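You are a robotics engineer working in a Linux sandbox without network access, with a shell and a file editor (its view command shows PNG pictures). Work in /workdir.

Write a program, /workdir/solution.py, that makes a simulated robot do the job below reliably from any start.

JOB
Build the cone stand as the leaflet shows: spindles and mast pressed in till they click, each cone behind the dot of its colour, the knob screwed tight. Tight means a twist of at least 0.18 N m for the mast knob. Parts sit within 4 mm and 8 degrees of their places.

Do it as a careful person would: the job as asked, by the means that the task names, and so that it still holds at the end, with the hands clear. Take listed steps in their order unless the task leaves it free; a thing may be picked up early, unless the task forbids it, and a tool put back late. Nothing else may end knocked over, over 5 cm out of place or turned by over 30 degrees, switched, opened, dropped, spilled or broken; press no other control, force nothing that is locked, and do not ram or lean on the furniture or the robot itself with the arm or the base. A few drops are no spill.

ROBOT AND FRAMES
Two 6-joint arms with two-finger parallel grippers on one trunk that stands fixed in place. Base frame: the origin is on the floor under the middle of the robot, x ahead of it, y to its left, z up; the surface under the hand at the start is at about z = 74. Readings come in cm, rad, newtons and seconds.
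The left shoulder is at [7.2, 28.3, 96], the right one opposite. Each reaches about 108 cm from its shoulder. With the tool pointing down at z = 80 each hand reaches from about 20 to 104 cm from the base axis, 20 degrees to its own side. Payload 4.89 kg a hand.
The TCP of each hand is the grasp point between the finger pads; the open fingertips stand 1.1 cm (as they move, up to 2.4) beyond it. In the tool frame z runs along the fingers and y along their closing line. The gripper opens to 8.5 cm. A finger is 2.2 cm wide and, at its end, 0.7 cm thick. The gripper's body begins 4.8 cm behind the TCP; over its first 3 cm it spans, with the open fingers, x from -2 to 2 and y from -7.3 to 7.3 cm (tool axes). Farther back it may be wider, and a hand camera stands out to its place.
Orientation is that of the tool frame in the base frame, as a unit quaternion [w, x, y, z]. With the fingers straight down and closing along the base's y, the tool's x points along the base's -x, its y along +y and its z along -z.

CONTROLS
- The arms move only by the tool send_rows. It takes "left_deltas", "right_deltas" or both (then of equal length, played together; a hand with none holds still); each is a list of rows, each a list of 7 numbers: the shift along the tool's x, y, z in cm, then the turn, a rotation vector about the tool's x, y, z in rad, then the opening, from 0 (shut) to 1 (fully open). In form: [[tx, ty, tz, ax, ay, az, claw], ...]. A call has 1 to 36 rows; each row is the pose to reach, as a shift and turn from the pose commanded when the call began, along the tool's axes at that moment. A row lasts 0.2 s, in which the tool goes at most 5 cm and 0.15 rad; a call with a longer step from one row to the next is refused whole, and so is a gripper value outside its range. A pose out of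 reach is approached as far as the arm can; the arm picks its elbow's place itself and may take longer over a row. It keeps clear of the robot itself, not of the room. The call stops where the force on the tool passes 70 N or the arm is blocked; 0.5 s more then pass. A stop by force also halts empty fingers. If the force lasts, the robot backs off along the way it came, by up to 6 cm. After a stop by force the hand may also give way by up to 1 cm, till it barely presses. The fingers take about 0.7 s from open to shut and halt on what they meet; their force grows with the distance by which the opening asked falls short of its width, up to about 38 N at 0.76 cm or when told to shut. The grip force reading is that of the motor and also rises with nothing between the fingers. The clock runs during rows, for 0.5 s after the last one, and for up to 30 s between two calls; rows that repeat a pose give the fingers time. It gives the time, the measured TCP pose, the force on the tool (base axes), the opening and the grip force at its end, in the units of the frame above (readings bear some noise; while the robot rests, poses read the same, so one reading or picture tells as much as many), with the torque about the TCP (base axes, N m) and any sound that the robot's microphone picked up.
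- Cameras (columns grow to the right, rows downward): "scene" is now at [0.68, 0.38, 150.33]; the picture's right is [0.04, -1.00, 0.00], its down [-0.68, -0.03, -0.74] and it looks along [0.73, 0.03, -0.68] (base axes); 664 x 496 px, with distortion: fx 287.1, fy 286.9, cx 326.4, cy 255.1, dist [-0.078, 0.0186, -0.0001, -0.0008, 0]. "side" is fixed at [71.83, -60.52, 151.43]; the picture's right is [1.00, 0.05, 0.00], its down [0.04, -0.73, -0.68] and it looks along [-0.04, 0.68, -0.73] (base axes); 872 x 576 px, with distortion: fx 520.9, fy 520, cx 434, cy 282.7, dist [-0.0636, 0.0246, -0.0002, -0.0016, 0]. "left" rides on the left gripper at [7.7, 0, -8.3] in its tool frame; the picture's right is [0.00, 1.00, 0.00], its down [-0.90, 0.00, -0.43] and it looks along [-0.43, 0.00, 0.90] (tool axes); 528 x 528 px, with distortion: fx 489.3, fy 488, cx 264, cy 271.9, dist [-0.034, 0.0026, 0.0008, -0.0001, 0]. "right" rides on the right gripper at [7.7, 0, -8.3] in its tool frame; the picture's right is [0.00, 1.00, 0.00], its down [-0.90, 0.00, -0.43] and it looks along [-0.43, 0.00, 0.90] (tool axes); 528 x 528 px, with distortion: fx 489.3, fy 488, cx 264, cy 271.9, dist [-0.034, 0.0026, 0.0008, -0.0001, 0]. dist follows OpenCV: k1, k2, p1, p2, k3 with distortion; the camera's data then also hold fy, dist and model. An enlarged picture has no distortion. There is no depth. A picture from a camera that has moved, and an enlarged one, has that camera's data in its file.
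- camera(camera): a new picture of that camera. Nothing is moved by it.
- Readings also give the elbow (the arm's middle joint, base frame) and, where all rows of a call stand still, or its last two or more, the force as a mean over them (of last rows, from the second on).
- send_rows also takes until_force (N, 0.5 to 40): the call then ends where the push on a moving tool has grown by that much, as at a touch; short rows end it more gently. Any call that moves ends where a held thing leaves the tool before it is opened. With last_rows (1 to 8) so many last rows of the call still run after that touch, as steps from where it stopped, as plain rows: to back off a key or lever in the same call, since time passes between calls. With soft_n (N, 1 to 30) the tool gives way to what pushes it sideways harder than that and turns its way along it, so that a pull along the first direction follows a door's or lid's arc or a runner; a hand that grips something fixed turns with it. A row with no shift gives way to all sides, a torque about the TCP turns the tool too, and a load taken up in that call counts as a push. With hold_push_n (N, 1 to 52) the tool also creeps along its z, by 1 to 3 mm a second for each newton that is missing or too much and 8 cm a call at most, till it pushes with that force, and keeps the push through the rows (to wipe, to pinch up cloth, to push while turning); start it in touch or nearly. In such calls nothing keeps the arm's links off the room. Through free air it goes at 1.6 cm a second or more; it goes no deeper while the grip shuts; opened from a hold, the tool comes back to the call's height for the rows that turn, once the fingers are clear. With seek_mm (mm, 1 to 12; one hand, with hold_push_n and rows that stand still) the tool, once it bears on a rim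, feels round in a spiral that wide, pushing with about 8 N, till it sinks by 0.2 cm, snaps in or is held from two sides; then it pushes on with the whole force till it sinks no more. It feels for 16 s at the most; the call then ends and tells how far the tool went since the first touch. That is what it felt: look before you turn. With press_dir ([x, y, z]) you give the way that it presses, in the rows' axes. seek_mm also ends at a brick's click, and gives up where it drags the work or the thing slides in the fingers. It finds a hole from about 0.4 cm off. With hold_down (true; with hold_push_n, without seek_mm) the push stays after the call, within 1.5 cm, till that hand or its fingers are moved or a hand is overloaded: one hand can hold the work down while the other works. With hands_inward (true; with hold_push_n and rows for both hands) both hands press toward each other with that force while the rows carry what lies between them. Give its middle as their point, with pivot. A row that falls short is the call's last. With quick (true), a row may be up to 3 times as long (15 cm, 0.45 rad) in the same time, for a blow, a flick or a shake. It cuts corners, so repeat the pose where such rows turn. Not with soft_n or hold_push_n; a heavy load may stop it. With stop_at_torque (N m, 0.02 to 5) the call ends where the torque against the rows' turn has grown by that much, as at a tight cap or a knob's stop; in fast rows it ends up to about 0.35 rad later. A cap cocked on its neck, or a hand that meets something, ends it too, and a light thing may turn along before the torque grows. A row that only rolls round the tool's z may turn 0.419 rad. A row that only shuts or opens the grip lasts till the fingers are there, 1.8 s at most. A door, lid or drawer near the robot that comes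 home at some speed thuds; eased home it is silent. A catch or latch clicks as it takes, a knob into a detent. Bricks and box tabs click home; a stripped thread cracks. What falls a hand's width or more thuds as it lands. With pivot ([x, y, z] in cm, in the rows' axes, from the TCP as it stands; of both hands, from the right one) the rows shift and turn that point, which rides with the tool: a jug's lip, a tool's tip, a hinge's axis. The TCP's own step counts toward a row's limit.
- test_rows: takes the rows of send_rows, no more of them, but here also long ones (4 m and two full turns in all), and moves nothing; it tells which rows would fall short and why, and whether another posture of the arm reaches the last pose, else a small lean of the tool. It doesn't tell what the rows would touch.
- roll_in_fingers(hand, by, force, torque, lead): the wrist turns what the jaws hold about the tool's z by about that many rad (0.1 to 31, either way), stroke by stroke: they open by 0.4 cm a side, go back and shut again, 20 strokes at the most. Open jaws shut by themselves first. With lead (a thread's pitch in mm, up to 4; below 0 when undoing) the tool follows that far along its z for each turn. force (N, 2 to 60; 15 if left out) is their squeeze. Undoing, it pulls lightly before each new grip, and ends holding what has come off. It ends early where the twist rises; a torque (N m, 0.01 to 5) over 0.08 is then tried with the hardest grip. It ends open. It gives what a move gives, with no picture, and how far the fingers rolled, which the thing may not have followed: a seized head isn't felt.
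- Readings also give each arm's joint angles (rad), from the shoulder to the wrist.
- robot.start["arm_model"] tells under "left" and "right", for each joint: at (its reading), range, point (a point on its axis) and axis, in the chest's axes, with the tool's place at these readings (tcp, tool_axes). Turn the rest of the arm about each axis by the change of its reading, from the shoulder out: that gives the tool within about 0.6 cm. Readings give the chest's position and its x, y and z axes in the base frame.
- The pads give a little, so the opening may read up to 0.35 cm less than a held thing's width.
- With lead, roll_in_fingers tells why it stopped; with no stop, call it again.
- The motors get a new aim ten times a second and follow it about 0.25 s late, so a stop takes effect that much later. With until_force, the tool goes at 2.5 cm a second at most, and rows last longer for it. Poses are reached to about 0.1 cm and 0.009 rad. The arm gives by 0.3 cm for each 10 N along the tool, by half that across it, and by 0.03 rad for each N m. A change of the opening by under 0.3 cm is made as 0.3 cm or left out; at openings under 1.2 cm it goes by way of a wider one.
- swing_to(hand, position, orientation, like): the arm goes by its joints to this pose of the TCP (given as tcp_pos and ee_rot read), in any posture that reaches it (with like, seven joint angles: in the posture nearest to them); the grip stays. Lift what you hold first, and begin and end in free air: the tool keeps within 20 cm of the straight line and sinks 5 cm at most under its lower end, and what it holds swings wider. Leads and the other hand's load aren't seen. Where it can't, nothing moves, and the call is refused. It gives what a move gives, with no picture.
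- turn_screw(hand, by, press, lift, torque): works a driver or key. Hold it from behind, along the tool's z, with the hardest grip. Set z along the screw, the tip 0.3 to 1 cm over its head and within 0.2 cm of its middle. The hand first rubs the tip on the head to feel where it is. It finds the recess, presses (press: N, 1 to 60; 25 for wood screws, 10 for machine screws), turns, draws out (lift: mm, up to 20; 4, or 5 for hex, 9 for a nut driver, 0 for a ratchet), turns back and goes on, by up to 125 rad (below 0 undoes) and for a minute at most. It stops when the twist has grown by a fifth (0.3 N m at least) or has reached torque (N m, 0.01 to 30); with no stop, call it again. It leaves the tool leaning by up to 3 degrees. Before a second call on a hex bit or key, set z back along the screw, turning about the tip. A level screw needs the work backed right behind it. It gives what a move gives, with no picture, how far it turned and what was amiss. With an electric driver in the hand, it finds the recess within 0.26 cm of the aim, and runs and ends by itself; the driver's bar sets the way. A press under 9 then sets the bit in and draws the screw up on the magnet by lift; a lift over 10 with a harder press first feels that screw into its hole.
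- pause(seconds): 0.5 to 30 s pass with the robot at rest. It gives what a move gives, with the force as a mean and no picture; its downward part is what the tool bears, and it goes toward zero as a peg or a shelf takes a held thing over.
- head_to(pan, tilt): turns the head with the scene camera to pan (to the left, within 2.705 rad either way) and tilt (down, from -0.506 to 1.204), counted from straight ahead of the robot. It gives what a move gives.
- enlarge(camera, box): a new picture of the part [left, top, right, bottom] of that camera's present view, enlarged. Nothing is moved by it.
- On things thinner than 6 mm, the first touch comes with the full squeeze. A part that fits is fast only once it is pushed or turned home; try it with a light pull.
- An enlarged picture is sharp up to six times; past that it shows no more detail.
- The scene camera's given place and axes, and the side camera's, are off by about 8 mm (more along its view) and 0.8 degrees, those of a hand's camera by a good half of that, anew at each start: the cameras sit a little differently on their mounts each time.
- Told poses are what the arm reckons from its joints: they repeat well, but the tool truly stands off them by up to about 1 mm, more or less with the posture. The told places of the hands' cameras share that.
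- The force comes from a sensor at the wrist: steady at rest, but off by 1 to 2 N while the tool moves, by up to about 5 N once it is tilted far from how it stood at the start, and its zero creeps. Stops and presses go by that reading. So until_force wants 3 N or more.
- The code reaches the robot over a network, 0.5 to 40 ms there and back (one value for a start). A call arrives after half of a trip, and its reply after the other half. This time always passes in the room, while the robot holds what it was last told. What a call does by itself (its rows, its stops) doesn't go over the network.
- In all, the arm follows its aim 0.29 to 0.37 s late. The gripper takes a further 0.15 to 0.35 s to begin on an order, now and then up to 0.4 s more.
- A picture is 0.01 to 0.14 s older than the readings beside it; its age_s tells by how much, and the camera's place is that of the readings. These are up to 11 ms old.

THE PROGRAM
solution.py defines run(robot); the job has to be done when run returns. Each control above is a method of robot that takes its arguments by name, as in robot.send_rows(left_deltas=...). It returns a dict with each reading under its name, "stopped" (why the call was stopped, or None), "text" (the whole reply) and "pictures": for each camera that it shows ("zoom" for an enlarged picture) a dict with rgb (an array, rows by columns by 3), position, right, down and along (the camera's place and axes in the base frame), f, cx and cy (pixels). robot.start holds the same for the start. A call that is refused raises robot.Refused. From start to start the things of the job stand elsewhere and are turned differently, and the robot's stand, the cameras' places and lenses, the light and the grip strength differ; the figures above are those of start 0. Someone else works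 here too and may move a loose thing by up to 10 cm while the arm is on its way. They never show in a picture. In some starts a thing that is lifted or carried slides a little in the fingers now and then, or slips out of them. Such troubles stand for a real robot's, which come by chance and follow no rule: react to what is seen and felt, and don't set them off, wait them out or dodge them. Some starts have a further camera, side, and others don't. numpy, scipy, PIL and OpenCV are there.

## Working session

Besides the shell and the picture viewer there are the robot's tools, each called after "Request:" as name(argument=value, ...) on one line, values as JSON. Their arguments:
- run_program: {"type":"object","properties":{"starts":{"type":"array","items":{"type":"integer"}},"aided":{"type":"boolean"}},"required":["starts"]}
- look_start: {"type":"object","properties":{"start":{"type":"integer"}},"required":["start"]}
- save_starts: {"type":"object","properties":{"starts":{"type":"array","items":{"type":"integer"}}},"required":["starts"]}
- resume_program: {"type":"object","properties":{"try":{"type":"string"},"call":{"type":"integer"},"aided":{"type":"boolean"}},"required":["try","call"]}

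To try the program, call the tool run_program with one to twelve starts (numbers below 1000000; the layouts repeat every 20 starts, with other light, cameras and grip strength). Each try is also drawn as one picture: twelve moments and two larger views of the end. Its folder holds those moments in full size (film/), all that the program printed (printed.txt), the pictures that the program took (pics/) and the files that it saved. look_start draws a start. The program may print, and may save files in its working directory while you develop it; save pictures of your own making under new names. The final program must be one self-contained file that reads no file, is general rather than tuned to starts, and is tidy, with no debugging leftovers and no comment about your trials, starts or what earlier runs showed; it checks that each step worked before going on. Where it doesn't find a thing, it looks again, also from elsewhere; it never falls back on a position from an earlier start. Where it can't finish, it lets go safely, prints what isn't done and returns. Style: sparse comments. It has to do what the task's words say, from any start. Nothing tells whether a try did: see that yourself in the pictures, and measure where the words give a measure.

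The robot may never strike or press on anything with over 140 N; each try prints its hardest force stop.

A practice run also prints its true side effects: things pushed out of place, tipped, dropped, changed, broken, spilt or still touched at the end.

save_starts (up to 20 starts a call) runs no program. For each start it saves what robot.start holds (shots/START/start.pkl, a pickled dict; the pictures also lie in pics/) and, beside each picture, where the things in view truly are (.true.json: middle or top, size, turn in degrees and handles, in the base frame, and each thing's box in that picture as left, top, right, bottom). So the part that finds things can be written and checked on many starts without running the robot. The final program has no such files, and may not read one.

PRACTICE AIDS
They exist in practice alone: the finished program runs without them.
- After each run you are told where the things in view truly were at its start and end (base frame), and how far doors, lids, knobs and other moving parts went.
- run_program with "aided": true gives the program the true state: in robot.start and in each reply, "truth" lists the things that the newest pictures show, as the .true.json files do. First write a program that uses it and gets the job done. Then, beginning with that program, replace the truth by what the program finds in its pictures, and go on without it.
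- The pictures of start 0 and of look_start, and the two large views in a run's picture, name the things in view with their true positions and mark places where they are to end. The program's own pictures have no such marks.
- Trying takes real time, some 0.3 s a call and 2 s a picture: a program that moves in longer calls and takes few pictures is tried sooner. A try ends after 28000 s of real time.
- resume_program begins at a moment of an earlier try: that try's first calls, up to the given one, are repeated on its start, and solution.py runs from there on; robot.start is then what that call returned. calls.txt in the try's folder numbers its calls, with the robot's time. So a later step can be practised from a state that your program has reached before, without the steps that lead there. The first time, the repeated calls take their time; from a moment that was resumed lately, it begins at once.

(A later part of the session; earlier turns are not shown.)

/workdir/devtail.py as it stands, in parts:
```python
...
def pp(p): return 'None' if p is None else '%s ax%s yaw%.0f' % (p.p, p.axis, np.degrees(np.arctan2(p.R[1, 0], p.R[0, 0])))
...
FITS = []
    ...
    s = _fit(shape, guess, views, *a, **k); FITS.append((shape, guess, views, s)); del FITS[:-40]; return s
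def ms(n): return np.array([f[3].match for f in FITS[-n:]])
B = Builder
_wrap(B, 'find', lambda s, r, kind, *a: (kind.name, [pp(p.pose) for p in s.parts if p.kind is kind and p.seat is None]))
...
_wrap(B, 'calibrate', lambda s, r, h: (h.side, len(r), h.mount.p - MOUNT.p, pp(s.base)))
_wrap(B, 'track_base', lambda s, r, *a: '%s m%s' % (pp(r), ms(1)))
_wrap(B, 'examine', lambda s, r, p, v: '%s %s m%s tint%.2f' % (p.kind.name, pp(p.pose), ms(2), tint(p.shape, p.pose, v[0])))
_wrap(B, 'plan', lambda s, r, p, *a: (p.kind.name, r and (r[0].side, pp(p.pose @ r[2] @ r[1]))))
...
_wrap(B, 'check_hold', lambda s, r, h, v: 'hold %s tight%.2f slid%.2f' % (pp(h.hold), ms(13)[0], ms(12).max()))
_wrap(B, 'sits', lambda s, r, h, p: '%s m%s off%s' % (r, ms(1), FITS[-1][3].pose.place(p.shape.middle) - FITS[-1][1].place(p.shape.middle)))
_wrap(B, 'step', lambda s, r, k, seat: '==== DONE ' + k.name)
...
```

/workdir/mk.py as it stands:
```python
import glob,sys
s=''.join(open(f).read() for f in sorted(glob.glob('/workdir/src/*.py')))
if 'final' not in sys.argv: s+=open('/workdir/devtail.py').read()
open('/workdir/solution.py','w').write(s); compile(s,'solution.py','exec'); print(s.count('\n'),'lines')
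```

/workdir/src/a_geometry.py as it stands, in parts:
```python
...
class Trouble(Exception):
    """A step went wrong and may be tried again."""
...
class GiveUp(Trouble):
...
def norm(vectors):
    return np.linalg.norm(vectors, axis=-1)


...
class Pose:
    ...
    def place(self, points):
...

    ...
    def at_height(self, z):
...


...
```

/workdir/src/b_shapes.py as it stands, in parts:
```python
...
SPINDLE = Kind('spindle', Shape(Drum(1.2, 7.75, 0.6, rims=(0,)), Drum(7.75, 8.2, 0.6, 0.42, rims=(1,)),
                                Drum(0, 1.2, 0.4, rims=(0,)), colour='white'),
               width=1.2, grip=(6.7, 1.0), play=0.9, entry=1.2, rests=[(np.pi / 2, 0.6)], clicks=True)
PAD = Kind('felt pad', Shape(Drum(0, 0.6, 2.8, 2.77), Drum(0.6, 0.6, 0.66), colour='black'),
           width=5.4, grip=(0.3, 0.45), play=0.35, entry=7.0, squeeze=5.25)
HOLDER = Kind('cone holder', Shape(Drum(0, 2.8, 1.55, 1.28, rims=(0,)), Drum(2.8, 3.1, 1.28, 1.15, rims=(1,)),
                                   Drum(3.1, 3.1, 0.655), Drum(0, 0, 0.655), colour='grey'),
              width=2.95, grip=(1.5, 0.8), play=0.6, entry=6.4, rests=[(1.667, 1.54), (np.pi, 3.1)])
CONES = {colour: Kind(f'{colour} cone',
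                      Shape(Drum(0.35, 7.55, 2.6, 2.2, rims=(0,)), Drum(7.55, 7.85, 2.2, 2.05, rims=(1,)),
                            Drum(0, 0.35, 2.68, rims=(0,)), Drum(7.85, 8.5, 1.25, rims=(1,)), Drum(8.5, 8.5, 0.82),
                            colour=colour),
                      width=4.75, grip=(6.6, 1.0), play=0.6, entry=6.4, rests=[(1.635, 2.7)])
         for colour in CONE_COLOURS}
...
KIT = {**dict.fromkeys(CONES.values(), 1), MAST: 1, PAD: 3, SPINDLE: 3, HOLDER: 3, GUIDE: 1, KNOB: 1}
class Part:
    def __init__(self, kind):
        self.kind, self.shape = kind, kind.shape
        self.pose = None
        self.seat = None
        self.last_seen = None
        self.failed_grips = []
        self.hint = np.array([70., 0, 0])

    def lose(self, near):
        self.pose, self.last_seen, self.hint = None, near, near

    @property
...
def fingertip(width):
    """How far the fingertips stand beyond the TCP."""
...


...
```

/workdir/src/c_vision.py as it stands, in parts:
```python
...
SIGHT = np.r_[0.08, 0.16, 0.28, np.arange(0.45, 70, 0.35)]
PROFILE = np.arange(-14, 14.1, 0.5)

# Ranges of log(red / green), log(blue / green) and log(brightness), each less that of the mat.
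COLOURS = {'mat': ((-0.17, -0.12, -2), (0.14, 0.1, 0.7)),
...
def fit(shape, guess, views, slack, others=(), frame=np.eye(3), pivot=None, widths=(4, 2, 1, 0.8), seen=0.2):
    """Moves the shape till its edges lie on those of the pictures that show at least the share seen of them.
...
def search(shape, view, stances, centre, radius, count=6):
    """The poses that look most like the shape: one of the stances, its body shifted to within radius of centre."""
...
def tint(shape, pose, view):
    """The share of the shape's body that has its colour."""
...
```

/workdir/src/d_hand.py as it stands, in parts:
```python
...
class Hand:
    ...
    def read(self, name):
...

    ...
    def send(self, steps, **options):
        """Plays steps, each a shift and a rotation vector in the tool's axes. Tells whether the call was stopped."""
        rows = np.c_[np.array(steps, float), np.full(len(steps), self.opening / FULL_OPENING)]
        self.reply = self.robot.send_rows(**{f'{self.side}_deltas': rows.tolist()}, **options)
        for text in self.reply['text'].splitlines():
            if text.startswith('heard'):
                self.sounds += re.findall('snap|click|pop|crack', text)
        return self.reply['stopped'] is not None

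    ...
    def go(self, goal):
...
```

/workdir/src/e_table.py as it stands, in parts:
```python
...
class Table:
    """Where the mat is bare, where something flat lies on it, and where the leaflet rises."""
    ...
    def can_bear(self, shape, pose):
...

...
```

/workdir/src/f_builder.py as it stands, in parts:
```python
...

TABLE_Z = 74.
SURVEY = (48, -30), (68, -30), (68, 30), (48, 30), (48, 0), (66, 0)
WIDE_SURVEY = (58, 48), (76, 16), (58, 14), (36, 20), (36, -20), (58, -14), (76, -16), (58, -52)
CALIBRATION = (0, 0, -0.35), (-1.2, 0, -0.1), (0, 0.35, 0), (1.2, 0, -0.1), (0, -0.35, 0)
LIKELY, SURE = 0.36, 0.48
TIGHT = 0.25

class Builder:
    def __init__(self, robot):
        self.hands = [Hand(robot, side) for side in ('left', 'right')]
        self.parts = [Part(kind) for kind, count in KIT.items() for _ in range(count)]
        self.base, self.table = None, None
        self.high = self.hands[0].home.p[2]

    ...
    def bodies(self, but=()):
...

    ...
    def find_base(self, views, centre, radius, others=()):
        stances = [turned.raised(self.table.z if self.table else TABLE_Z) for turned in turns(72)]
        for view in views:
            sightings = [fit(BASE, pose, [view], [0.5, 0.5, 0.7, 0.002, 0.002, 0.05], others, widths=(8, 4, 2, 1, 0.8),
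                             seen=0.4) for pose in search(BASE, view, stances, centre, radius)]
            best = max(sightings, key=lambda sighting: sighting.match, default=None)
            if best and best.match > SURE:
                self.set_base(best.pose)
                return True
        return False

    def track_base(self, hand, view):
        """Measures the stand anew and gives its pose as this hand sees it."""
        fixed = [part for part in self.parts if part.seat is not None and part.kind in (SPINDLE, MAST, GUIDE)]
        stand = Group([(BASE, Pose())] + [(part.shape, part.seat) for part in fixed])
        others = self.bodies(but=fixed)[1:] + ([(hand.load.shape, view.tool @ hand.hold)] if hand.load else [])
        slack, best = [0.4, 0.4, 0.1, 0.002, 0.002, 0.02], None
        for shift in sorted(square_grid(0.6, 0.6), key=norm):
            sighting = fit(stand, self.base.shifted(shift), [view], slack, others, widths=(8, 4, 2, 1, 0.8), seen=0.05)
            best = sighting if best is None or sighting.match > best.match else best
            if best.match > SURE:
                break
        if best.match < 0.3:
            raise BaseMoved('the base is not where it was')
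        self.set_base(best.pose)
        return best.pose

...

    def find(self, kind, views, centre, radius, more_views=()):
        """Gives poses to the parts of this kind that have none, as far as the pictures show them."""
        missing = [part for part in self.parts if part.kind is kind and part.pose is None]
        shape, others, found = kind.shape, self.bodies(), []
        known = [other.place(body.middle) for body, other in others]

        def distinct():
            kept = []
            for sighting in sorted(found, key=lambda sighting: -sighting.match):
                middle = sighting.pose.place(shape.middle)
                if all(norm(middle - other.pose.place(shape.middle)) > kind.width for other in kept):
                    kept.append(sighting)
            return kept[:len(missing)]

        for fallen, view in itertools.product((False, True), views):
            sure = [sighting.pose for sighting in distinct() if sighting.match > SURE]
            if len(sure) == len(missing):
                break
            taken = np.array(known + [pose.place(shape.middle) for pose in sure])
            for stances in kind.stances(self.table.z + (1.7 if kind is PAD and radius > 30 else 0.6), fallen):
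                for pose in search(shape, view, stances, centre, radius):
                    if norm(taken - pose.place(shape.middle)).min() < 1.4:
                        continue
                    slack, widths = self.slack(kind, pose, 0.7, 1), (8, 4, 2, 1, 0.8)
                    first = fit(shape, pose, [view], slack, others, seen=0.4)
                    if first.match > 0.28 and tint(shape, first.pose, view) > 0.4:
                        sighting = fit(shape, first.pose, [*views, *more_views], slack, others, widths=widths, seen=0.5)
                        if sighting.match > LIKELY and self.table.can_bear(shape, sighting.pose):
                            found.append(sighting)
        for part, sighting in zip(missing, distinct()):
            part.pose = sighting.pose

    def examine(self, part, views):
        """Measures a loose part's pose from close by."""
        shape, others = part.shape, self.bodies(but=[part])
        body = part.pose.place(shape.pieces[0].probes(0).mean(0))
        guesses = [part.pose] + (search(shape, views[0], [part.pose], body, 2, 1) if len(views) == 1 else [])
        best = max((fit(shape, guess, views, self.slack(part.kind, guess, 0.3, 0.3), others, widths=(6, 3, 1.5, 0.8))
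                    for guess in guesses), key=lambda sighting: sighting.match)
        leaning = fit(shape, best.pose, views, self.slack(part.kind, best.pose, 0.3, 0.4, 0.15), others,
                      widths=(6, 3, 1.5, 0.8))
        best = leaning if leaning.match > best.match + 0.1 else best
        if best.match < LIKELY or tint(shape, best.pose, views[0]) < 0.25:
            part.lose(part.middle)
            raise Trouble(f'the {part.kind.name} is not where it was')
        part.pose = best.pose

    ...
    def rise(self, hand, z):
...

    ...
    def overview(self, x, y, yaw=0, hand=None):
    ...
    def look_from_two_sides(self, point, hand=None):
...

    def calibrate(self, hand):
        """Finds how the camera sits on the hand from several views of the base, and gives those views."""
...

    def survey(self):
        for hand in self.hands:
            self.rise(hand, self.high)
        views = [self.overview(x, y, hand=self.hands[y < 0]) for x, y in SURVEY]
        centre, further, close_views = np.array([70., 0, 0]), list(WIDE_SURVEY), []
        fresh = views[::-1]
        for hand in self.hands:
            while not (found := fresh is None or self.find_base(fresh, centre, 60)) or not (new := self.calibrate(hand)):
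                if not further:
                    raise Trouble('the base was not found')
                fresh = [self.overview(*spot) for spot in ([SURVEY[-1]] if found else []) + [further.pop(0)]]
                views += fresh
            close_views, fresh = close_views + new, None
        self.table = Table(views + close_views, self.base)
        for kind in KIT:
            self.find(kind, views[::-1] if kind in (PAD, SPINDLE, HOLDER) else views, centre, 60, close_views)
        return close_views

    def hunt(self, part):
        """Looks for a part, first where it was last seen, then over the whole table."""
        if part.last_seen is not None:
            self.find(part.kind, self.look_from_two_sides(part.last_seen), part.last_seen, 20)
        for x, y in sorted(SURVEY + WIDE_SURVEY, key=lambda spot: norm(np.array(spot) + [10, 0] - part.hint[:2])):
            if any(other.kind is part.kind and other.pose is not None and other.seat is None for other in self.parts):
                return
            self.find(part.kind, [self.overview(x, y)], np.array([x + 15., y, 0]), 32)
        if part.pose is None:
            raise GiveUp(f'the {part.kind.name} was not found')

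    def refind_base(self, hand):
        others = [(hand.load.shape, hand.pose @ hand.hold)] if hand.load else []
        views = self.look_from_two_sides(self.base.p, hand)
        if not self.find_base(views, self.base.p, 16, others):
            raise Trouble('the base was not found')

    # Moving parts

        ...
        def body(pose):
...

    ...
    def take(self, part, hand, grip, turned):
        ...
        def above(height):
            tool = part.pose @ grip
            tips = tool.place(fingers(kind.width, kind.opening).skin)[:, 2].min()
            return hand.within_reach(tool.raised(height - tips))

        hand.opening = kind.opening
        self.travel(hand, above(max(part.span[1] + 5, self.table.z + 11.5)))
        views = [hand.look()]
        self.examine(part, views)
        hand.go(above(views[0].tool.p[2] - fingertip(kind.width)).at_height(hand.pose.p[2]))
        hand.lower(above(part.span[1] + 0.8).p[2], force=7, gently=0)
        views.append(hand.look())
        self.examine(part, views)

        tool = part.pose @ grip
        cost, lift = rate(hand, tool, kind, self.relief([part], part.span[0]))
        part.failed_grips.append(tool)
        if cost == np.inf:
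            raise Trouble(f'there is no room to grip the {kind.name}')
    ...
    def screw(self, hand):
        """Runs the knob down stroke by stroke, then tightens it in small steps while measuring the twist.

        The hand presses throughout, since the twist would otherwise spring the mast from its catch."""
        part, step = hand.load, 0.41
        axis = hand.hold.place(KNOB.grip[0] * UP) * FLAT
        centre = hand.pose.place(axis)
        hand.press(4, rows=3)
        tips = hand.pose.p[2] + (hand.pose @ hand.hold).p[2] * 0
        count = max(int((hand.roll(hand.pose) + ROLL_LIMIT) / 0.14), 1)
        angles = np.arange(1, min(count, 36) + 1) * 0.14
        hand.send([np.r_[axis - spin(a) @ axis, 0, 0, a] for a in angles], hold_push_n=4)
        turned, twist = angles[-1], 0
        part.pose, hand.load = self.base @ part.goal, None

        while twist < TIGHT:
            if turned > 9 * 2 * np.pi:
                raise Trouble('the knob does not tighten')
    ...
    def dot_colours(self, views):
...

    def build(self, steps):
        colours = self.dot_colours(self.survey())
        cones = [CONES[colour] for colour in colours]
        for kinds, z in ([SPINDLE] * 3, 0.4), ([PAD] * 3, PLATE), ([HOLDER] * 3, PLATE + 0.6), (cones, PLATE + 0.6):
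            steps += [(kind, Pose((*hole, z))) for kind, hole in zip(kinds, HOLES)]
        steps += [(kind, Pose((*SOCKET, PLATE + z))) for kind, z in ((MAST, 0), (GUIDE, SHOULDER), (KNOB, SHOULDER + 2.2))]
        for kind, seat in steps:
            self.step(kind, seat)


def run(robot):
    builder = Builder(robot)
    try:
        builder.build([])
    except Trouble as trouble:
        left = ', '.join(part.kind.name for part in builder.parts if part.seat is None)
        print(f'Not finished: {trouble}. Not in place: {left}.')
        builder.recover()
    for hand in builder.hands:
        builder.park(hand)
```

```bash
cd /workdir && python3 - <<'E'
s=open('src/f_builder.py').read()
def rep(a,b,n=1):
    global s
    assert s.count(a)>=1,a
    s=s.replace(a,b)
rep('''LIKELY, SURE = 0.36, 0.48
''','''LIKELY, SURE = 0.29, 0.37
''')
rep('''            if best and best.match > SURE:
''','''            if best and best.match > 0.48:
''')
rep('''            if best.match > SURE:
                break
''','''            if best.match > 0.48:
                break
''')
rep('''                if best.match > SURE:
                    marks''','''                if best.match > 0.48:
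                    marks''')
a=s.index('    def find(self'); b=s.index('    def examine')
s=s[:a]+'''    def find(self, kind, views, centre, radius, more_views=()):
        """Gives poses to the parts of this kind that have none, as far as the pictures show them."""
        missing = [part for part in self.parts if part.kind is kind and part.pose is None]
        shape, others, found = kind.shape, self.bodies(), []
        known = [other.place(body.middle) for body, other in others]

        def best_finds(least):
            kept = []
            for score, pose in sorted(found, key=lambda item: -item[0]):
                middle = pose.place(shape.middle)
                if score > least and all(norm(middle - other.place(shape.middle)) > kind.width + 0.5 for other in kept):
                    kept.append(pose)
            return kept[:len(missing)]

        for fallen, view in itertools.product((False, True), views):
            if len(best_finds(LIKELY + 0.02 if fallen else SURE)) == len(missing):
                break
            taken = np.array(known + [pose.place(shape.middle) for pose in best_finds(SURE)])
            for stances in kind.stances(self.table.z + (1.7 if kind is PAD and radius > 30 else 0.6), fallen):
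                for pose in search(shape, view, stances, centre, radius):
                    if norm(taken - pose.place(shape.middle)).min() < 1.4:
                        continue
                    slack = self.slack(kind, pose, 0.7, 1)
                    first = fit(shape, pose, [view], slack, others, seen=0.4)
                    if first.worst < 0.2 or tint(shape, first.pose, view) < 0.4:
                        continue
                    sighting = fit(shape, first.pose, [*views, *more_views], slack, others, widths=WIDE, seen=0.5)
                    if self.table.can_bear(shape, sighting.pose):
                        doubts = sum(norm(sighting.pose.place(shape.middle) - spot) < 1.5 for spot in self.empty_spots)
                        found.append((sighting.worst - 0.07 * doubts, sighting.pose))
        for part, pose in zip(missing, best_finds(LIKELY)):
            part.pose = pose

'''+s[b:]
rep('''        if best.match < LIKELY or tint(shape, best.pose, views[0]) < 0.25:
            part.lose(part.middle)
''','''        if best.worst < LIKELY - 0.03 or tint(shape, best.pose, views[0]) < 0.25:
            self.empty_spots.append(part.middle)
            part.lose(part.middle)
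''')
rep('widths=(8, 4, 2, 1, 0.8)','widths=WIDE')
rep('''        self.base, self.table = None, None
''','''        self.base, self.table, self.empty_spots = None, None, []
''')
a=s.index('    def survey(self'); b=s.index('    def refind_base')
s=s[:a]+'''    def survey(self):
        """Maps the table, calibrates both cameras, finds the parts, and gives the close views of the base."""
        for hand in self.hands:
            self.rise(hand, self.high)
        views = [self.overview(x, y, hand=self.hands[y < 0]) for x, y in SURVEY]
        fresh, close_views, waiting = views[::-1], [], list(self.hands)
        for spot in WIDE_SURVEY:
            if self.find_base(fresh, TABLE_MIDDLE, 60):
                while waiting and (new := self.calibrate(waiting[0])):
                    close_views, waiting = close_views + new, waiting[1:]
            if not waiting:
                break
            fresh = [self.overview(*SURVEY[-1]), self.overview(*spot)]
            views += fresh
        else:
            raise GiveUp('the base was not found')
        self.table = Table(views + close_views, self.base)
        for kind in KIT:
            self.find(kind, views[::-1] if kind in (PAD, SPINDLE, HOLDER) else views, TABLE_MIDDLE, 60, close_views)
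        return close_views

    def hunt(self, part):
        """Looks for a part, first where it was last seen, then over the whole table."""
        def found():
            return any(other.kind is part.kind and other.pose is not None and other.seat is None for other in self.parts)

        near = TABLE_MIDDLE if part.last_seen is None else part.last_seen
        if part.last_seen is not None:
            self.find(part.kind, self.look_from_two_sides(near), near, 20)
        for x, y in sorted(SURVEY + WIDE_SURVEY, key=lambda spot: norm(np.array(spot) + [10, 0] - near[:2])):
            if not found():
                self.find(part.kind, [self.overview(x, y)], np.array([x + 15., y, 0]), 32)
        if not found():
            raise GiveUp(f'the {part.kind.name} was not found')

'''+s[b:]
rep('''TABLE_Z = 74.
''','''TABLE_MIDDLE = np.array([70., 0, 74])
''')
rep('self.table.z if self.table else TABLE_Z','self.table.z if self.table else TABLE_MIDDLE[2]')
rep('''        hand.go(above(views[0].tool.p[2] - fingertip(kind.width)).at_height(hand.pose.p[2]))
''','''        hand.go((part.pose @ grip).at_height(hand.pose.p[2]))
''')
rep('''        tips = hand.pose.p[2] + (hand.pose @ hand.hold).p[2] * 0
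''','''        tips = hand.pose.p[2]
''')
rep('''    def build(self, steps):
        colours = self.dot_colours(self.survey())
        cones = [CONES[colour] for colour in colours]
''','''    def build(self):
        cones, steps = [CONES[colour] for colour in self.dot_colours(self.survey())], []
''')
rep('builder.build([])','builder.build()')
open('src/f_builder.py','w').write(s)
s=open('src/b_shapes.py').read()
rep('''        self.pose = None
        self.seat = None
        self.last_seen = None
        self.failed_grips = []
        self.hint = np.array([70., 0, 0])

    def lose(self, near):
        self.pose, self.last_seen, self.hint = None, near, near
''','''        self.pose, self.last_seen = None, None
        self.goal, self.seat = None, None
        self.failed_grips = []

    def lose(self, near):
        self.pose, self.last_seen = None, near
''')
open('src/b_shapes.py','w').write(s)
s=open('src/c_vision.py').read()
rep('''PROFILE = np.arange(-14, 14.1, 0.5)
''','''PROFILE = np.arange(-14, 14.1, 0.5)
WIDE = 8, 4, 2, 1, 0.8
''')
open('src/c_vision.py','w').write(s)
s=open('src/d_hand.py').read()
rep('''        self.reply = self.robot.send_rows(**{f'{self.side}_deltas': rows.tolist()}, **options)
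''','''        try:
            self.reply = self.robot.send_rows(**{f'{self.side}_deltas': rows.tolist()}, **options)
        except self.robot.Refused as refusal:
            raise Trouble(f'a move was refused: {refusal}') from refusal
''')
open('src/d_hand.py','w').write(s)
s=open('devtail.py').read()
rep("def ms(n): return np.array([f[3].match for f in FITS[-n:]])","def ms(n): return np.array([f[3].match for f in FITS[-n:]])\ndef ws(n): return np.array([f[3].worst for f in FITS[-n:]])")
rep("'%s %s m%s tint%.2f' % (p.kind.name, pp(p.pose), ms(2),","'%s %s m%s w%s tint%.2f' % (p.kind.name, pp(p.pose), ms(2), ws(2),")
rep("'%s m%s' % (pp(r), ms(1))","'%s m%s w%s' % (pp(r), ms(1), ws(1))")
rep("'%s m%s off%s' % (r, ms(1),","'%s m%s w%s off%s' % (r, ms(1), ws(1),")
open('devtail.py','w').write(s)
E
python3 mk.py
```

```text
1379 lines
```

Request:
run_program(starts=[7,16])

```text
start 7: the program ran to its end; ended at 553 s after 323 calls; force stops 0; side effects: none; picture: runs/014_start7/film.png
truly, at the start (base frame, cm): cone stand base middle [69.8, -2.7, 76.8], turned -78.0 degrees; felt pad middle [58.3, 16.9, 76.8], turned -92.0 degrees; cone holder middle [64.2, 37.8, 75.5], turned 90.0 degrees; felt pad middle [66.8, 16.6, 76.8], turned -92.0 degrees; cone holder middle [67.0, 24.6, 77.2], turned -92.0 degrees; felt pad middle [75.3, 16.3, 76.8], turned -92.0 degrees; cone holder middle [50.3, 19.6, 75.5], turned 48.0 degrees; embroidery cone middle [69.9, -21.8, 79.0], turned -92.0 degrees; embroidery cone middle [78.7, -22.1, 79.0], turned -92.0 degrees; embroidery cone middle [61.1, -21.6, 79.0], turned -92.0 degrees; thread guide middle [69.5, -37.5, 75.9], turned -2.0 degrees; spindle middle [58.7, 30.6, 78.6], turned -92.0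 degrees; spindle middle [67.2, 30.4, 78.6], turned -92.0 degrees; spindle middle [75.7, 30.1, 78.6], turned -92.0 degrees; square mast middle [79.7, -29.4, 83.8], turned -92.0 degrees; mast knob middle [60.7, -30.9, 75.6], turned -92.0 degrees
truly, at the end (base frame, cm): cone stand base middle [69.8, -2.7, 76.8], turned -78.0 degrees; felt pad middle [69.9, -10.4, 75.9], turned -137.0 degrees; cone holder middle [70.0, -10.4, 77.7], turned -32.0 degrees; felt pad middle [66.9, 4.3, 75.9], turned -108.0 degrees; cone holder middle [66.9, 4.4, 77.7], turned -140.0 degrees; felt pad middle [68.5, -3.0, 75.9], turned -86.0 degrees; cone holder middle [68.5, -3.1, 77.7], turned 50.0 degrees; embroidery cone middle [67.0, 4.4, 80.4], turned -36.0 degrees; embroidery cone middle [68.4, -3.0, 80.4], turned -5.0 degrees; embroidery cone middle [70.0, -10.3, 80.4], turned -20.0 degrees; thread guide middle [69.5, -37.5, 75.9], turned -2.0 degrees; spindle middle [70.0, -10.3, 78.5], turned -125.0 degrees; spindle middle [66.9, 4.3, 78.5], turned -111.0 degrees; spindle middle [68.5, -3.0, 78.5], turned -110.0 degrees; square mast middle [79.7, -29.4, 83.8], turned -91.0 degrees; mast knob middle [60.7, -30.9, 75.6], turned -92.0 degrees
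544 move_aside the mast cannot be gripped where it lies
Not finished: the mast cannot be gripped where it lies. Not in place: mast, thread guide, knob.

start 16: the program ran to its end; ended at 402 s after 218 calls; force stops 0; side effects: none; picture: runs/014_start16/film.png
truly, at the start (base frame, cm): cone stand base middle [65.4, 0.4, 76.8], turned -81.0 degrees; felt pad middle [54.9, 20.8, 76.8], turned -96.0 degrees; cone holder middle [81.3, 29.2, 75.3], turned -116.0 degrees; felt pad middle [63.4, 20.0, 76.8], turned -96.0 degrees; cone holder middle [64.2, 27.9, 77.2], turned -96.0 degrees; felt pad middle [71.9, 19.1, 76.8], turned -96.0 degrees; cone holder middle [61.2, 40.5, 75.3], turned 154.0 degrees; embroidery cone middle [61.1, -18.9, 79.0], turned -91.0 degrees; embroidery cone middle [69.9, -19.1, 79.0], turned -91.0 degrees; embroidery cone middle [52.3, -18.7, 79.0], turned -91.0 degrees; thread guide middle [60.8, -34.6, 75.9], turned -1.0 degrees; spindle middle [56.3, 34.6, 78.6], turned -96.0 degrees; spindle middle [64.8, 33.7, 78.6], turned -96.0 degrees; spindle middle [73.2, 32.9, 78.6], turned -96.0 degrees; square mast middle [70.9, -26.4, 83.8], turned -91.0 degrees; mast knob middle [51.9, -28.0, 75.6], turned -91.0 degrees
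truly, at the end (base frame, cm): cone stand base middle [65.4, 0.3, 76.8], turned -81.0 degrees; felt pad middle [67.9, 42.7, 74.3], turned 36.0 degrees; cone holder middle [81.3, 29.2, 75.3], turned -116.0 degrees; felt pad middle [47.7, -0.8, 74.3], turned -156.0 degrees; cone holder middle [64.2, 27.9, 77.2], turned -96.0 degrees; felt pad middle [48.0, 42.9, 74.3], turned -65.0 degrees; cone holder middle [61.2, 40.5, 75.3], turned 154.0 degrees; embroidery cone middle [61.1, -18.9, 79.0], turned -91.0 degrees; embroidery cone middle [69.9, -19.1, 79.0], turned -91.0 degrees; embroidery cone middle [52.3, -18.7, 79.0], turned -91.0 degrees; thread guide middle [60.8, -34.6, 75.9], turned -1.0 degrees; spindle middle [65.2, -7.3, 78.5], turned -137.0 degrees; spindle middle [62.8, 7.5, 78.5], turned -118.0 degrees; spindle middle [64.0, 0.1, 78.5], turned -117.0 degrees; square mast middle [70.9, -26.4, 83.8], turned -91.0 degrees; mast knob middle [51.9, -28.0, 75.6], turned -91.0 degrees
329 take the felt pad is not between the fingers
393 move_aside the felt pad cannot be gripped where it lies
Not finished: the felt pad cannot be gripped where it lies. Not in place: red cone, yellow cone, blue cone, mast, felt pad, felt pad, felt pad, cone holder, cone holder, cone holder, thread guide, knob.
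```

```bash
cd /workdir; ls runs/014_start7 runs/014_start7/pics | head -30; grep -v '  mv\|  cam' runs/014_start7/log.txt | cut -c1-220
```

```text
runs/014_start7:
calls.txt
film
film.png
log.txt
pics
printed.txt
rec.pkl
solution.py

runs/014_start7/pics:
000_left.json
000_left.png
000_right.json
000_right.png
000_scene.json
000_scene.png
000_side.json
000_side.png
006_right.json
006_right.png
008_right.json
008_right.png
012_left.json
012_left.png
015_left.json
015_left.png
017_left.json
017_left.png
020_left.json
 16  23.3 find_base (True, '[69.23 -2.15 74.97] ax[-0. -0.  1.] yaw-78') (1.9s)
 26  41.2 calibrate ('left', 5, array([-0.56, -0.4 ,  1.07]), '[69.82 -2.71 73.95] ax[-0. -0.  1.] yaw-78') (3.1s)
 38  66.5 calibrate ('right', 5, array([-0.15,  0.44, -0.3 ]), '[69.92 -2.72 74.01] ax[-0. -0.  1.] yaw-79') (3.2s)
 38  66.5 find ('red cone', ['[ 69.92 -21.87  74.82] ax[0. 0. 1.] yaw-0']) (0.3s)
 38  66.5 find ('yellow cone', ['[ 78.77 -22.11  74.78] ax[ 0. -0.  1.] yaw-0']) (0.4s)
 38  66.5 find ('blue cone', ['[ 61.12 -21.58  74.76] ax[ 0. -0.  1.] yaw0']) (0.2s)
 38  66.5 find ('mast', ['[ 80.71 -29.48  75.55] ax[ 1.   -0.01 -0.  ] yaw-150']) (68.5s)
 38  66.5 find ('felt pad', ['[75.25 16.35 76.57] ax[0. 0. 1.] yaw-0', '[58.24 16.88 76.59] ax[0. 0. 1.] yaw-0', '[66.76 16.61 76.59] ax[0. 0. 1.] yaw-0']) (0.6s)
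 38  66.5 find ('spindle', ['[58.54 30.63 74.8 ] ax[ 0. -0.  1.] yaw0', '[75.76 30.12 74.45] ax[-0.  0.  1.] yaw0', '[67.22 30.39 74.45] ax[0. 0. 1.] yaw0']) (1.2s)
 38  66.5 find ('cone holder', ['[67.   24.57 75.76] ax[-0.  0.  1.] yaw-0', '[64.16 37.81 74.03] ax[ 0. -0.  1.] yaw0', '[50.23 19.59 74.14] ax[0. 0. 1.] yaw0']) (1.1s)
 38  66.5 find ('thread guide', ['[ 69.62 -35.15  74.81] ax[-0.  0.  1.] yaw-2']) (8.4s)
 38  66.5 find ('knob', ['[ 60.7  -30.86  74.94] ax[0. 0. 1.] yaw0']) (0.2s)
 38  66.5 survey ok (90.5s)
 38  66.5 plan ('spindle', ('left', '[67.22 30.39 82.57] ax[-0. -0. -1.] yaw-180')) (0.3s)
 42 105.4 examine spindle [67.2  30.36 74.54] ax[ 0. -0.  1.] yaw0 m[0.62 0.63] w[0.5  0.52] tint0.60 (0.1s)
 45 109.1 examine spindle [67.26 30.36 74.43] ax[ 0. -0.  1.] yaw0 m[0.63 0.63] w[0.45 0.46] tint0.61 (0.1s)
 50 117.1 take hold [0.02 0.   8.09] ax[ 0.  0. -1.] yaw180 (0.3s)
 54 123.2 check_hold hold [-0.01  0.    8.07] ax[ 0. -0. -1.] yaw180 tight0.52 slid0.58 (0.2s)
 54 123.2 carry ok (0.3s)
 54 123.2 track_base [69.81 -2.74 74.04] ax[-0.  0.  1.] yaw-78 m[0.81] w[0.8] (0.0s)
 59 131.5 insert ok (0.0s)
 64 138.4 track_base [69.81 -2.68 74.05] ax[-0. -0.  1.] yaw-78 m[0.8] w[0.71] (0.1s)
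 64 138.4 sits True m[0.66] w[0.49] off[ 0.08 -0.03 -0.09] (0.1s)
 64 138.4 put_in ok (1.1s)
 64 138.4 step ==== DONE spindle (1.1s)
 64 138.4 plan ('spindle', ('left', '[75.76 30.12 82.56] ax[ 0. -0. -1.] yaw-180')) (0.2s)
 66 141.4 examine spindle [75.72 30.1  74.49] ax[-0.  0.  1.] yaw0 m[0.52 0.52] w[0.42 0.4 ] tint0.70 (0.1s)
 69 145.3 examine spindle [75.72 30.11 74.5 ] ax[ 0. -0.  1.] yaw0 m[0.56 0.57] w[0.43 0.43] tint0.68 (0.1s)
 74 153.4 take hold [ 0.01 -0.    8.11] ax[ 0.  0. -1.] yaw180 (0.3s)
 78 159.9 check_hold hold [-0.01 -0.02  8.09] ax[ 0. -0. -1.] yaw180 tight0.46 slid0.50 (0.1s)
 78 159.9 carry ok (0.3s)
 78 159.9 track_base [69.8  -2.69 74.06] ax[ 0. -0.  1.] yaw-78 m[0.82] w[0.78] (0.1s)
 81 165.8 insert ok (0.0s)
 86 172.3 track_base [69.78 -2.7  74.04] ax[0. 0. 1.] yaw-78 m[0.75] w[0.68] (0.1s)
 86 172.3 sits True m[0.51] w[0.47] off[-0.02  0.    0.1 ] (0.1s)
 86 172.3 put_in ok (1.1s)
 86 172.3 step ==== DONE spindle (1.1s)
 86 172.3 plan ('spindle', ('left', '[58.54 30.63 82.91] ax[-0.  0. -1.] yaw-180')) (0.4s)
 88 176.0 examine spindle [58.67 30.63 74.6 ] ax[ 0. -0.  1.] yaw-0 m[0.55 0.58] w[0.49 0.48] tint0.91 (0.1s)
 91 179.9 examine spindle [58.72 30.63 74.5 ] ax[ 0. -0.  1.] yaw0 m[0.59 0.59] w[0.44 0.41] tint0.93 (0.1s)
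 96 187.8 take hold [ 0.09 -0.    8.16] ax[-0.  0. -1.] yaw180 (0.3s)
100 195.0 check_hold hold [ 0.06 -0.04  8.16] ax[-0.  0. -1.] yaw180 tight0.40 slid0.47 (0.1s)
100 195.0 carry ok (0.3s)
100 195.0 track_base [69.81 -2.67 74.06] ax[ 0. -0.  1.] yaw-78 m[0.69] w[0.61] (0.1s)
105 203.1 insert ok (0.0s)
110 210.0 track_base [69.79 -2.69 74.07] ax[ 0. -0.  1.] yaw-78 m[0.63] w[0.52] (0.1s)
110 210.0 sits True m[0.47] w[0.4] off[-0.01 -0.01  0.04] (0.1s)
110 210.0 put_in ok (1.2s)
110 210.0 step ==== DONE spindle (1.2s)
110 210.0 plan ('felt pad', ('left', '[66.76 16.61 78.43] ax[-0. -0. -1.] yaw180')) (0.4s)
112 213.2 examine felt pad [66.69 16.58 76.61] ax[0. 0. 1.] yaw-0 m[0.66 0.65] w[0.59 0.56] tint1.00 (0.1s)
115 218.4 examine felt pad [66.71 16.58 76.61] ax[0. 0. 1.] yaw-0 m[0.61 0.6 ] w[0.54 0.54] tint1.00 (0.1s)
118 223.4 take hold [-0.04 -0.    1.9 ] ax[-0.  0. -1.] yaw180 (0.3s)
122 228.3 check_hold hold [-0.43 -0.    2.42] ax[ 0.08 -0.   -1.  ] yaw180 tight0.29 slid0.51 (0.2s)
122 228.3 carry ok (0.3s)
122 228.3 track_base [69.78 -2.72 73.99] ax[-0.  0.  1.] yaw-78 m[0.62] w[0.59] (0.1s)
127 235.8 insert ok (0.0s)
130 238.7 track_base [69.79 -2.74 74.03] ax[ 0. -0.  1.] yaw-78 m[0.59] w[0.49] (0.1s)
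130 238.7 sits False m[0.02] w[0.02] off[-0.02 -0.05  0.08] (0.2s)
137 252.5 push_home ok (0.0s)
138 252.5 track_base [69.78 -2.71 74.07] ax[ 0. -0.  1.] yaw-78 m[0.66] w[0.57] (0.1s)
138 252.5 sits True m[0.63] w[0.47] off[-0.09 -0.03 -0.  ] (0.2s)
138 252.5 put_in ok (1.6s)
138 252.5 step ==== DONE felt pad (1.6s)
138 252.5 plan ('felt pad', ('left', '[75.25 16.35 78.42] ax[-0. -0. -1.] yaw165')) (0.3s)
141 256.3 examine felt pad [75.22 16.35 76.56] ax[0. 0. 1.] yaw-15 m[0.67 0.66] w[0.63 0.62] tint1.00 (0.1s)
144 261.5 examine felt pad [75.21 16.31 76.58] ax[0. 0. 1.] yaw-15 m[0.51 0.52] w[0.47 0.49] tint1.00 (0.1s)
149 268.7 take hold [-0.   -0.    1.93] ax[-0.  0. -1.] yaw180 (0.3s)
153 273.8 check_hold hold [-0.21 -0.01  2.47] ax[ 0.02 -0.   -1.  ] yaw180 tight0.22 slid0.52 (0.2s)
153 273.8 carry ok (0.3s)
153 273.8 track_base [69.78 -2.72 74.06] ax[-0. -0.  1.] yaw-78 m[0.76] w[0.65] (0.1s)
158 283.8 insert ok (0.0s)
161 286.5 track_base [69.79 -2.73 74.07] ax[ 0. -0.  1.] yaw-78 m[0.68] w[0.62] (0.1s)
161 286.5 sits True m[0.6] w[0.46] off[ 0.05  0.05 -0.01] (0.1s)
161 286.5 put_in ok (1.2s)
161 286.5 step ==== DONE felt pad (1.2s)
161 286.5 plan ('felt pad', ('left', '[58.24 16.88 78.43] ax[-0. -0. -1.] yaw165')) (0.4s)
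164 290.8 examine felt pad [58.19 16.87 76.6 ] ax[0. 0. 1.] yaw-15 m[0.66 0.66] w[0.58 0.61] tint1.00 (0.1s)
167 296.0 examine felt pad [58.2  16.86 76.6 ] ax[0. 0. 1.] yaw-15 m[0.61 0.61] w[0.55 0.54] tint1.00 (0.0s)
172 303.0 take hold [ 0.08 -0.    1.86] ax[ 0.  0. -1.] yaw180 (0.3s)
176 308.7 check_hold hold [-0.15 -0.01  2.14] ax[ 0.01  0.   -1.  ] yaw-180 tight0.25 slid0.55 (0.2s)
176 308.7 carry ok (0.3s)
176 308.7 track_base [69.78 -2.71 74.06] ax[0. 0. 1.] yaw-78 m[0.63] w[0.58] (0.1s)
181 319.2 insert ok (0.0s)
184 321.8 track_base [69.79 -2.7  74.11] ax[ 0. -0.  1.] yaw-78 m[0.66] w[0.63] (0.1s)
184 321.8 sits True m[0.54] w[0.42] off[-0.04 -0.04 -0.03] (0.2s)
184 321.8 put_in ok (1.2s)
184 321.8 step ==== DONE felt pad (1.2s)
184 321.8 plan ('cone holder', ('left', '[67.   24.57 78.79] ax[ 0. -0. -1.] yaw180')) (0.3s)
187 326.8 examine cone holder [67.   24.57 75.78] ax[0. 0. 1.] yaw-0 m[0.79 0.79] w[0.75 0.76] tint0.72 (0.1s)
190 331.3 examine cone holder [67.   24.57 75.72] ax[ 0. -0.  1.] yaw-0 m[0.76 0.76] w[0.7 0.7] tint0.69 (0.1s)
195 339.8 take hold [-0.03  0.    3.02] ax[-0.  0. -1.] yaw180 (0.3s)
199 345.4 check_hold hold [-0.03 -0.03  2.98] ax[-0. -0. -1.] yaw180 tight0.74 slid0.77 (0.1s)
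199 345.4 carry ok (0.2s)
199 345.4 track_base [69.77 -2.71 74.05] ax[0. 0. 1.] yaw-78 m[0.82] w[0.8] (0.1s)
204 355.6 insert ok (0.0s)
207 358.2 track_base [69.78 -2.71 74.03] ax[ 0. -0.  1.] yaw-78 m[0.58] w[0.5] (0.1s)
207 358.2 sits True m[0.62] w[0.4] off[-0.08  0.05  0.12] (0.2s)
207 358.2 put_in ok (1.1s)
207 358.2 step ==== DONE cone holder (1.1s)
207 358.2 plan ('cone holder', ('left', '[50.23 19.59 77.17] ax[-0. -0. -1.] yaw165')) (0.4s)
210 362.4 examine cone holder [50.22 19.58 74.15] ax[0. 0. 1.] yaw-15 m[0.62 0.63] w[0.55 0.57] tint0.93 (0.1s)
213 367.6 examine cone holder [50.23 19.58 74.16] ax[0. 0. 1.] yaw-15 m[0.67 0.67] w[0.61 0.62] tint0.93 (0.1s)
218 376.2 take hold [-0.05  0.    3.05] ax[ 0.  0. -1.] yaw180 (0.3s)
222 382.1 check_hold hold [-0.06 -0.02  3.06] ax[ 0.  0. -1.] yaw-180 tight0.71 slid0.71 (0.1s)
222 382.1 carry ok (0.3s)
222 382.1 track_base [69.77 -2.71 74.07] ax[ 0. -0.  1.] yaw-78 m[0.78] w[0.75] (0.1s)
227 392.2 insert ok (0.0s)
230 394.8 track_base [69.77 -2.7  74.07] ax[ 0. -0.  1.] yaw-78 m[0.66] w[0.61] (0.1s)
230 394.8 sits True m[0.52] w[0.4] off[-0.05 -0.05  0.15] (0.2s)
230 394.8 put_in ok (1.2s)
230 394.8 step ==== DONE cone holder (1.2s)
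230 394.8 plan ('cone holder', ('left', '[64.16 37.81 77.06] ax[-0.  0. -1.] yaw-105')) (0.3s)
233 400.1 examine cone holder [64.2  37.71 74.2 ] ax[ 0. -0.  1.] yaw75 m[0.7 0.7] w[0.66 0.67] tint0.91 (0.1s)
236 405.2 examine cone holder [64.19 37.73 74.13] ax[ 0. -0.  1.] yaw75 m[0.65 0.65] w[0.61 0.61] tint0.90 (0.0s)
241 413.2 take hold [-0.01  0.    3.11] ax[-0.  0. -1.] yaw180 (0.3s)
245 420.5 check_hold hold [-0.01 -0.04  3.12] ax[-0. -0. -1.] yaw-180 tight0.79 slid0.81 (0.1s)
245 420.5 carry ok (0.3s)
245 420.5 track_base [69.81 -2.69 74.08] ax[0. 0. 1.] yaw-78 m[0.65] w[0.55] (0.1s)
248 428.4 insert ok (0.0s)
251 431.0 track_base [69.8  -2.7  74.09] ax[ 0. -0.  1.] yaw-78 m[0.64] w[0.6] (0.1s)
251 431.0 sits True m[0.58] w[0.41] off[0.01 0.03 0.14] (0.1s)
251 431.0 put_in ok (1.1s)
251 431.0 step ==== DONE cone holder (1.1s)
251 431.0 plan ('red cone', ('right', '[ 69.92 -21.87  82.53] ax[-0. -0. -1.] yaw180')) (0.4s)
255 442.2 examine red cone [ 69.9  -21.78  74.96] ax[0. 0. 1.] yaw-0 m[0.66 0.65] w[0.64 0.62] tint0.72 (0.1s)
258 446.0 examine red cone [ 69.9  -21.79  74.93] ax[0. 0. 1.] yaw-0 m[0.61 0.58] w[0.56 0.55] tint0.72 (0.1s)
263 454.7 take hold [0.05 0.   7.78] ax[-0.  0. -1.] yaw180 (0.4s)
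267 460.4 check_hold hold [0.06 0.   7.78] ax[-0.  0. -1.] yaw180 tight0.51 slid0.55 (0.3s)
267 460.4 carry ok (0.4s)
267 460.4 track_base [69.82 -2.71 73.95] ax[ 0. -0.  1.] yaw-79 m[0.58] w[0.56] (0.1s)
272 470.9 insert ok (0.0s)
275 473.5 track_base [69.82 -2.73 73.96] ax[ 0. -0.  1.] yaw-79 m[0.55] w[0.51] (0.1s)
275 473.5 sits True m[0.69] w[0.68] off[0.01 0.02 0.19] (0.1s)
275 473.5 put_in ok (1.4s)
275 473.5 step ==== DONE red cone (1.4s)
275 473.5 plan ('yellow cone', ('right', '[ 78.78 -22.11  82.49] ax[-0.  0. -1.] yaw180')) (0.3s)
277 476.8 examine yellow cone [ 78.67 -22.02  74.98] ax[0. 0. 1.] yaw-0 m[0.68 0.71] w[0.67 0.69] tint0.72 (0.1s)
280 480.6 examine yellow cone [ 78.66 -22.05  74.97] ax[0. 0. 1.] yaw-0 m[0.6  0.61] w[0.57 0.59] tint0.72 (0.1s)
285 489.3 take hold [0.13 0.   7.68] ax[-0.  0. -1.] yaw180 (0.4s)
289 496.0 check_hold hold [0.13 0.05 7.71] ax[-0. -0. -1.] yaw-180 tight0.51 slid0.52 (0.2s)
289 496.0 carry ok (0.4s)
289 496.0 track_base [69.84 -2.71 74.01] ax[-0. -0.  1.] yaw-78 m[0.6] w[0.51] (0.1s)
294 506.2 insert ok (0.0s)
297 509.2 track_base [69.84 -2.72 74.03] ax[-0. -0.  1.] yaw-79 m[0.62] w[0.55] (0.1s)
297 509.2 sits True m[0.63] w[0.59] off[-0.04 -0.04  0.15] (0.1s)
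297 509.2 put_in ok (1.3s)
297 509.2 step ==== DONE yellow cone (1.3s)
297 509.2 plan ('blue cone', ('right', '[ 61.13 -21.59  82.47] ax[-0.  0. -1.] yaw-180')) (0.3s)
299 513.1 examine blue cone [ 61.07 -21.55  74.98] ax[ 0. -0.  1.] yaw0 m[0.67 0.68] w[0.64 0.66] tint0.64 (0.1s)
302 516.9 examine blue cone [ 61.07 -21.56  74.93] ax[ 0. -0.  1.] yaw0 m[0.63 0.64] w[0.59 0.61] tint0.62 (0.1s)
306 524.4 take hold [-0.02 -0.    7.74] ax[ 0.  0. -1.] yaw180 (0.3s)
310 530.5 check_hold hold [-0.    0.04  7.75] ax[ 0. -0. -1.] yaw180 tight0.55 slid0.56 (0.3s)
310 530.5 carry ok (0.4s)
310 530.5 track_base [69.89 -2.69 74.06] ax[ 0. -0.  1.] yaw-79 m[0.74] w[0.61] (0.1s)
315 541.0 insert ok (0.0s)
318 543.6 track_base [69.88 -2.7  74.01] ax[-0. -0.  1.] yaw-79 m[0.61] w[0.54] (0.1s)
318 543.6 sits True m[0.68] w[0.67] off[-0.02 -0.01  0.14] (0.2s)
318 543.6 put_in ok (1.4s)
318 543.6 step ==== DONE blue cone (1.4s)
318 543.6 plan ('mast', None) (0.0s)
318 543.6 plan ('mast', None) (0.0s)
318 543.6 plan ('mast', None) (0.0s)
318 543.6 plan ('mast', None) (0.0s)
318 543.6 plan ('mast', None) (0.0s)
318 543.6 plan ('mast', None) (0.0s)
318 543.6 plan ('mast', None) (0.0s)
318 543.6 plan ('mast', None) (0.0s)
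318 543.6 plan ('mast', None) (0.0s)
318 543.6 !! move_aside GiveUp the mast cannot be gripped where it lies
321 548.2 recover ok (0.0s)
323 553.2 real 870 cpu 106
```

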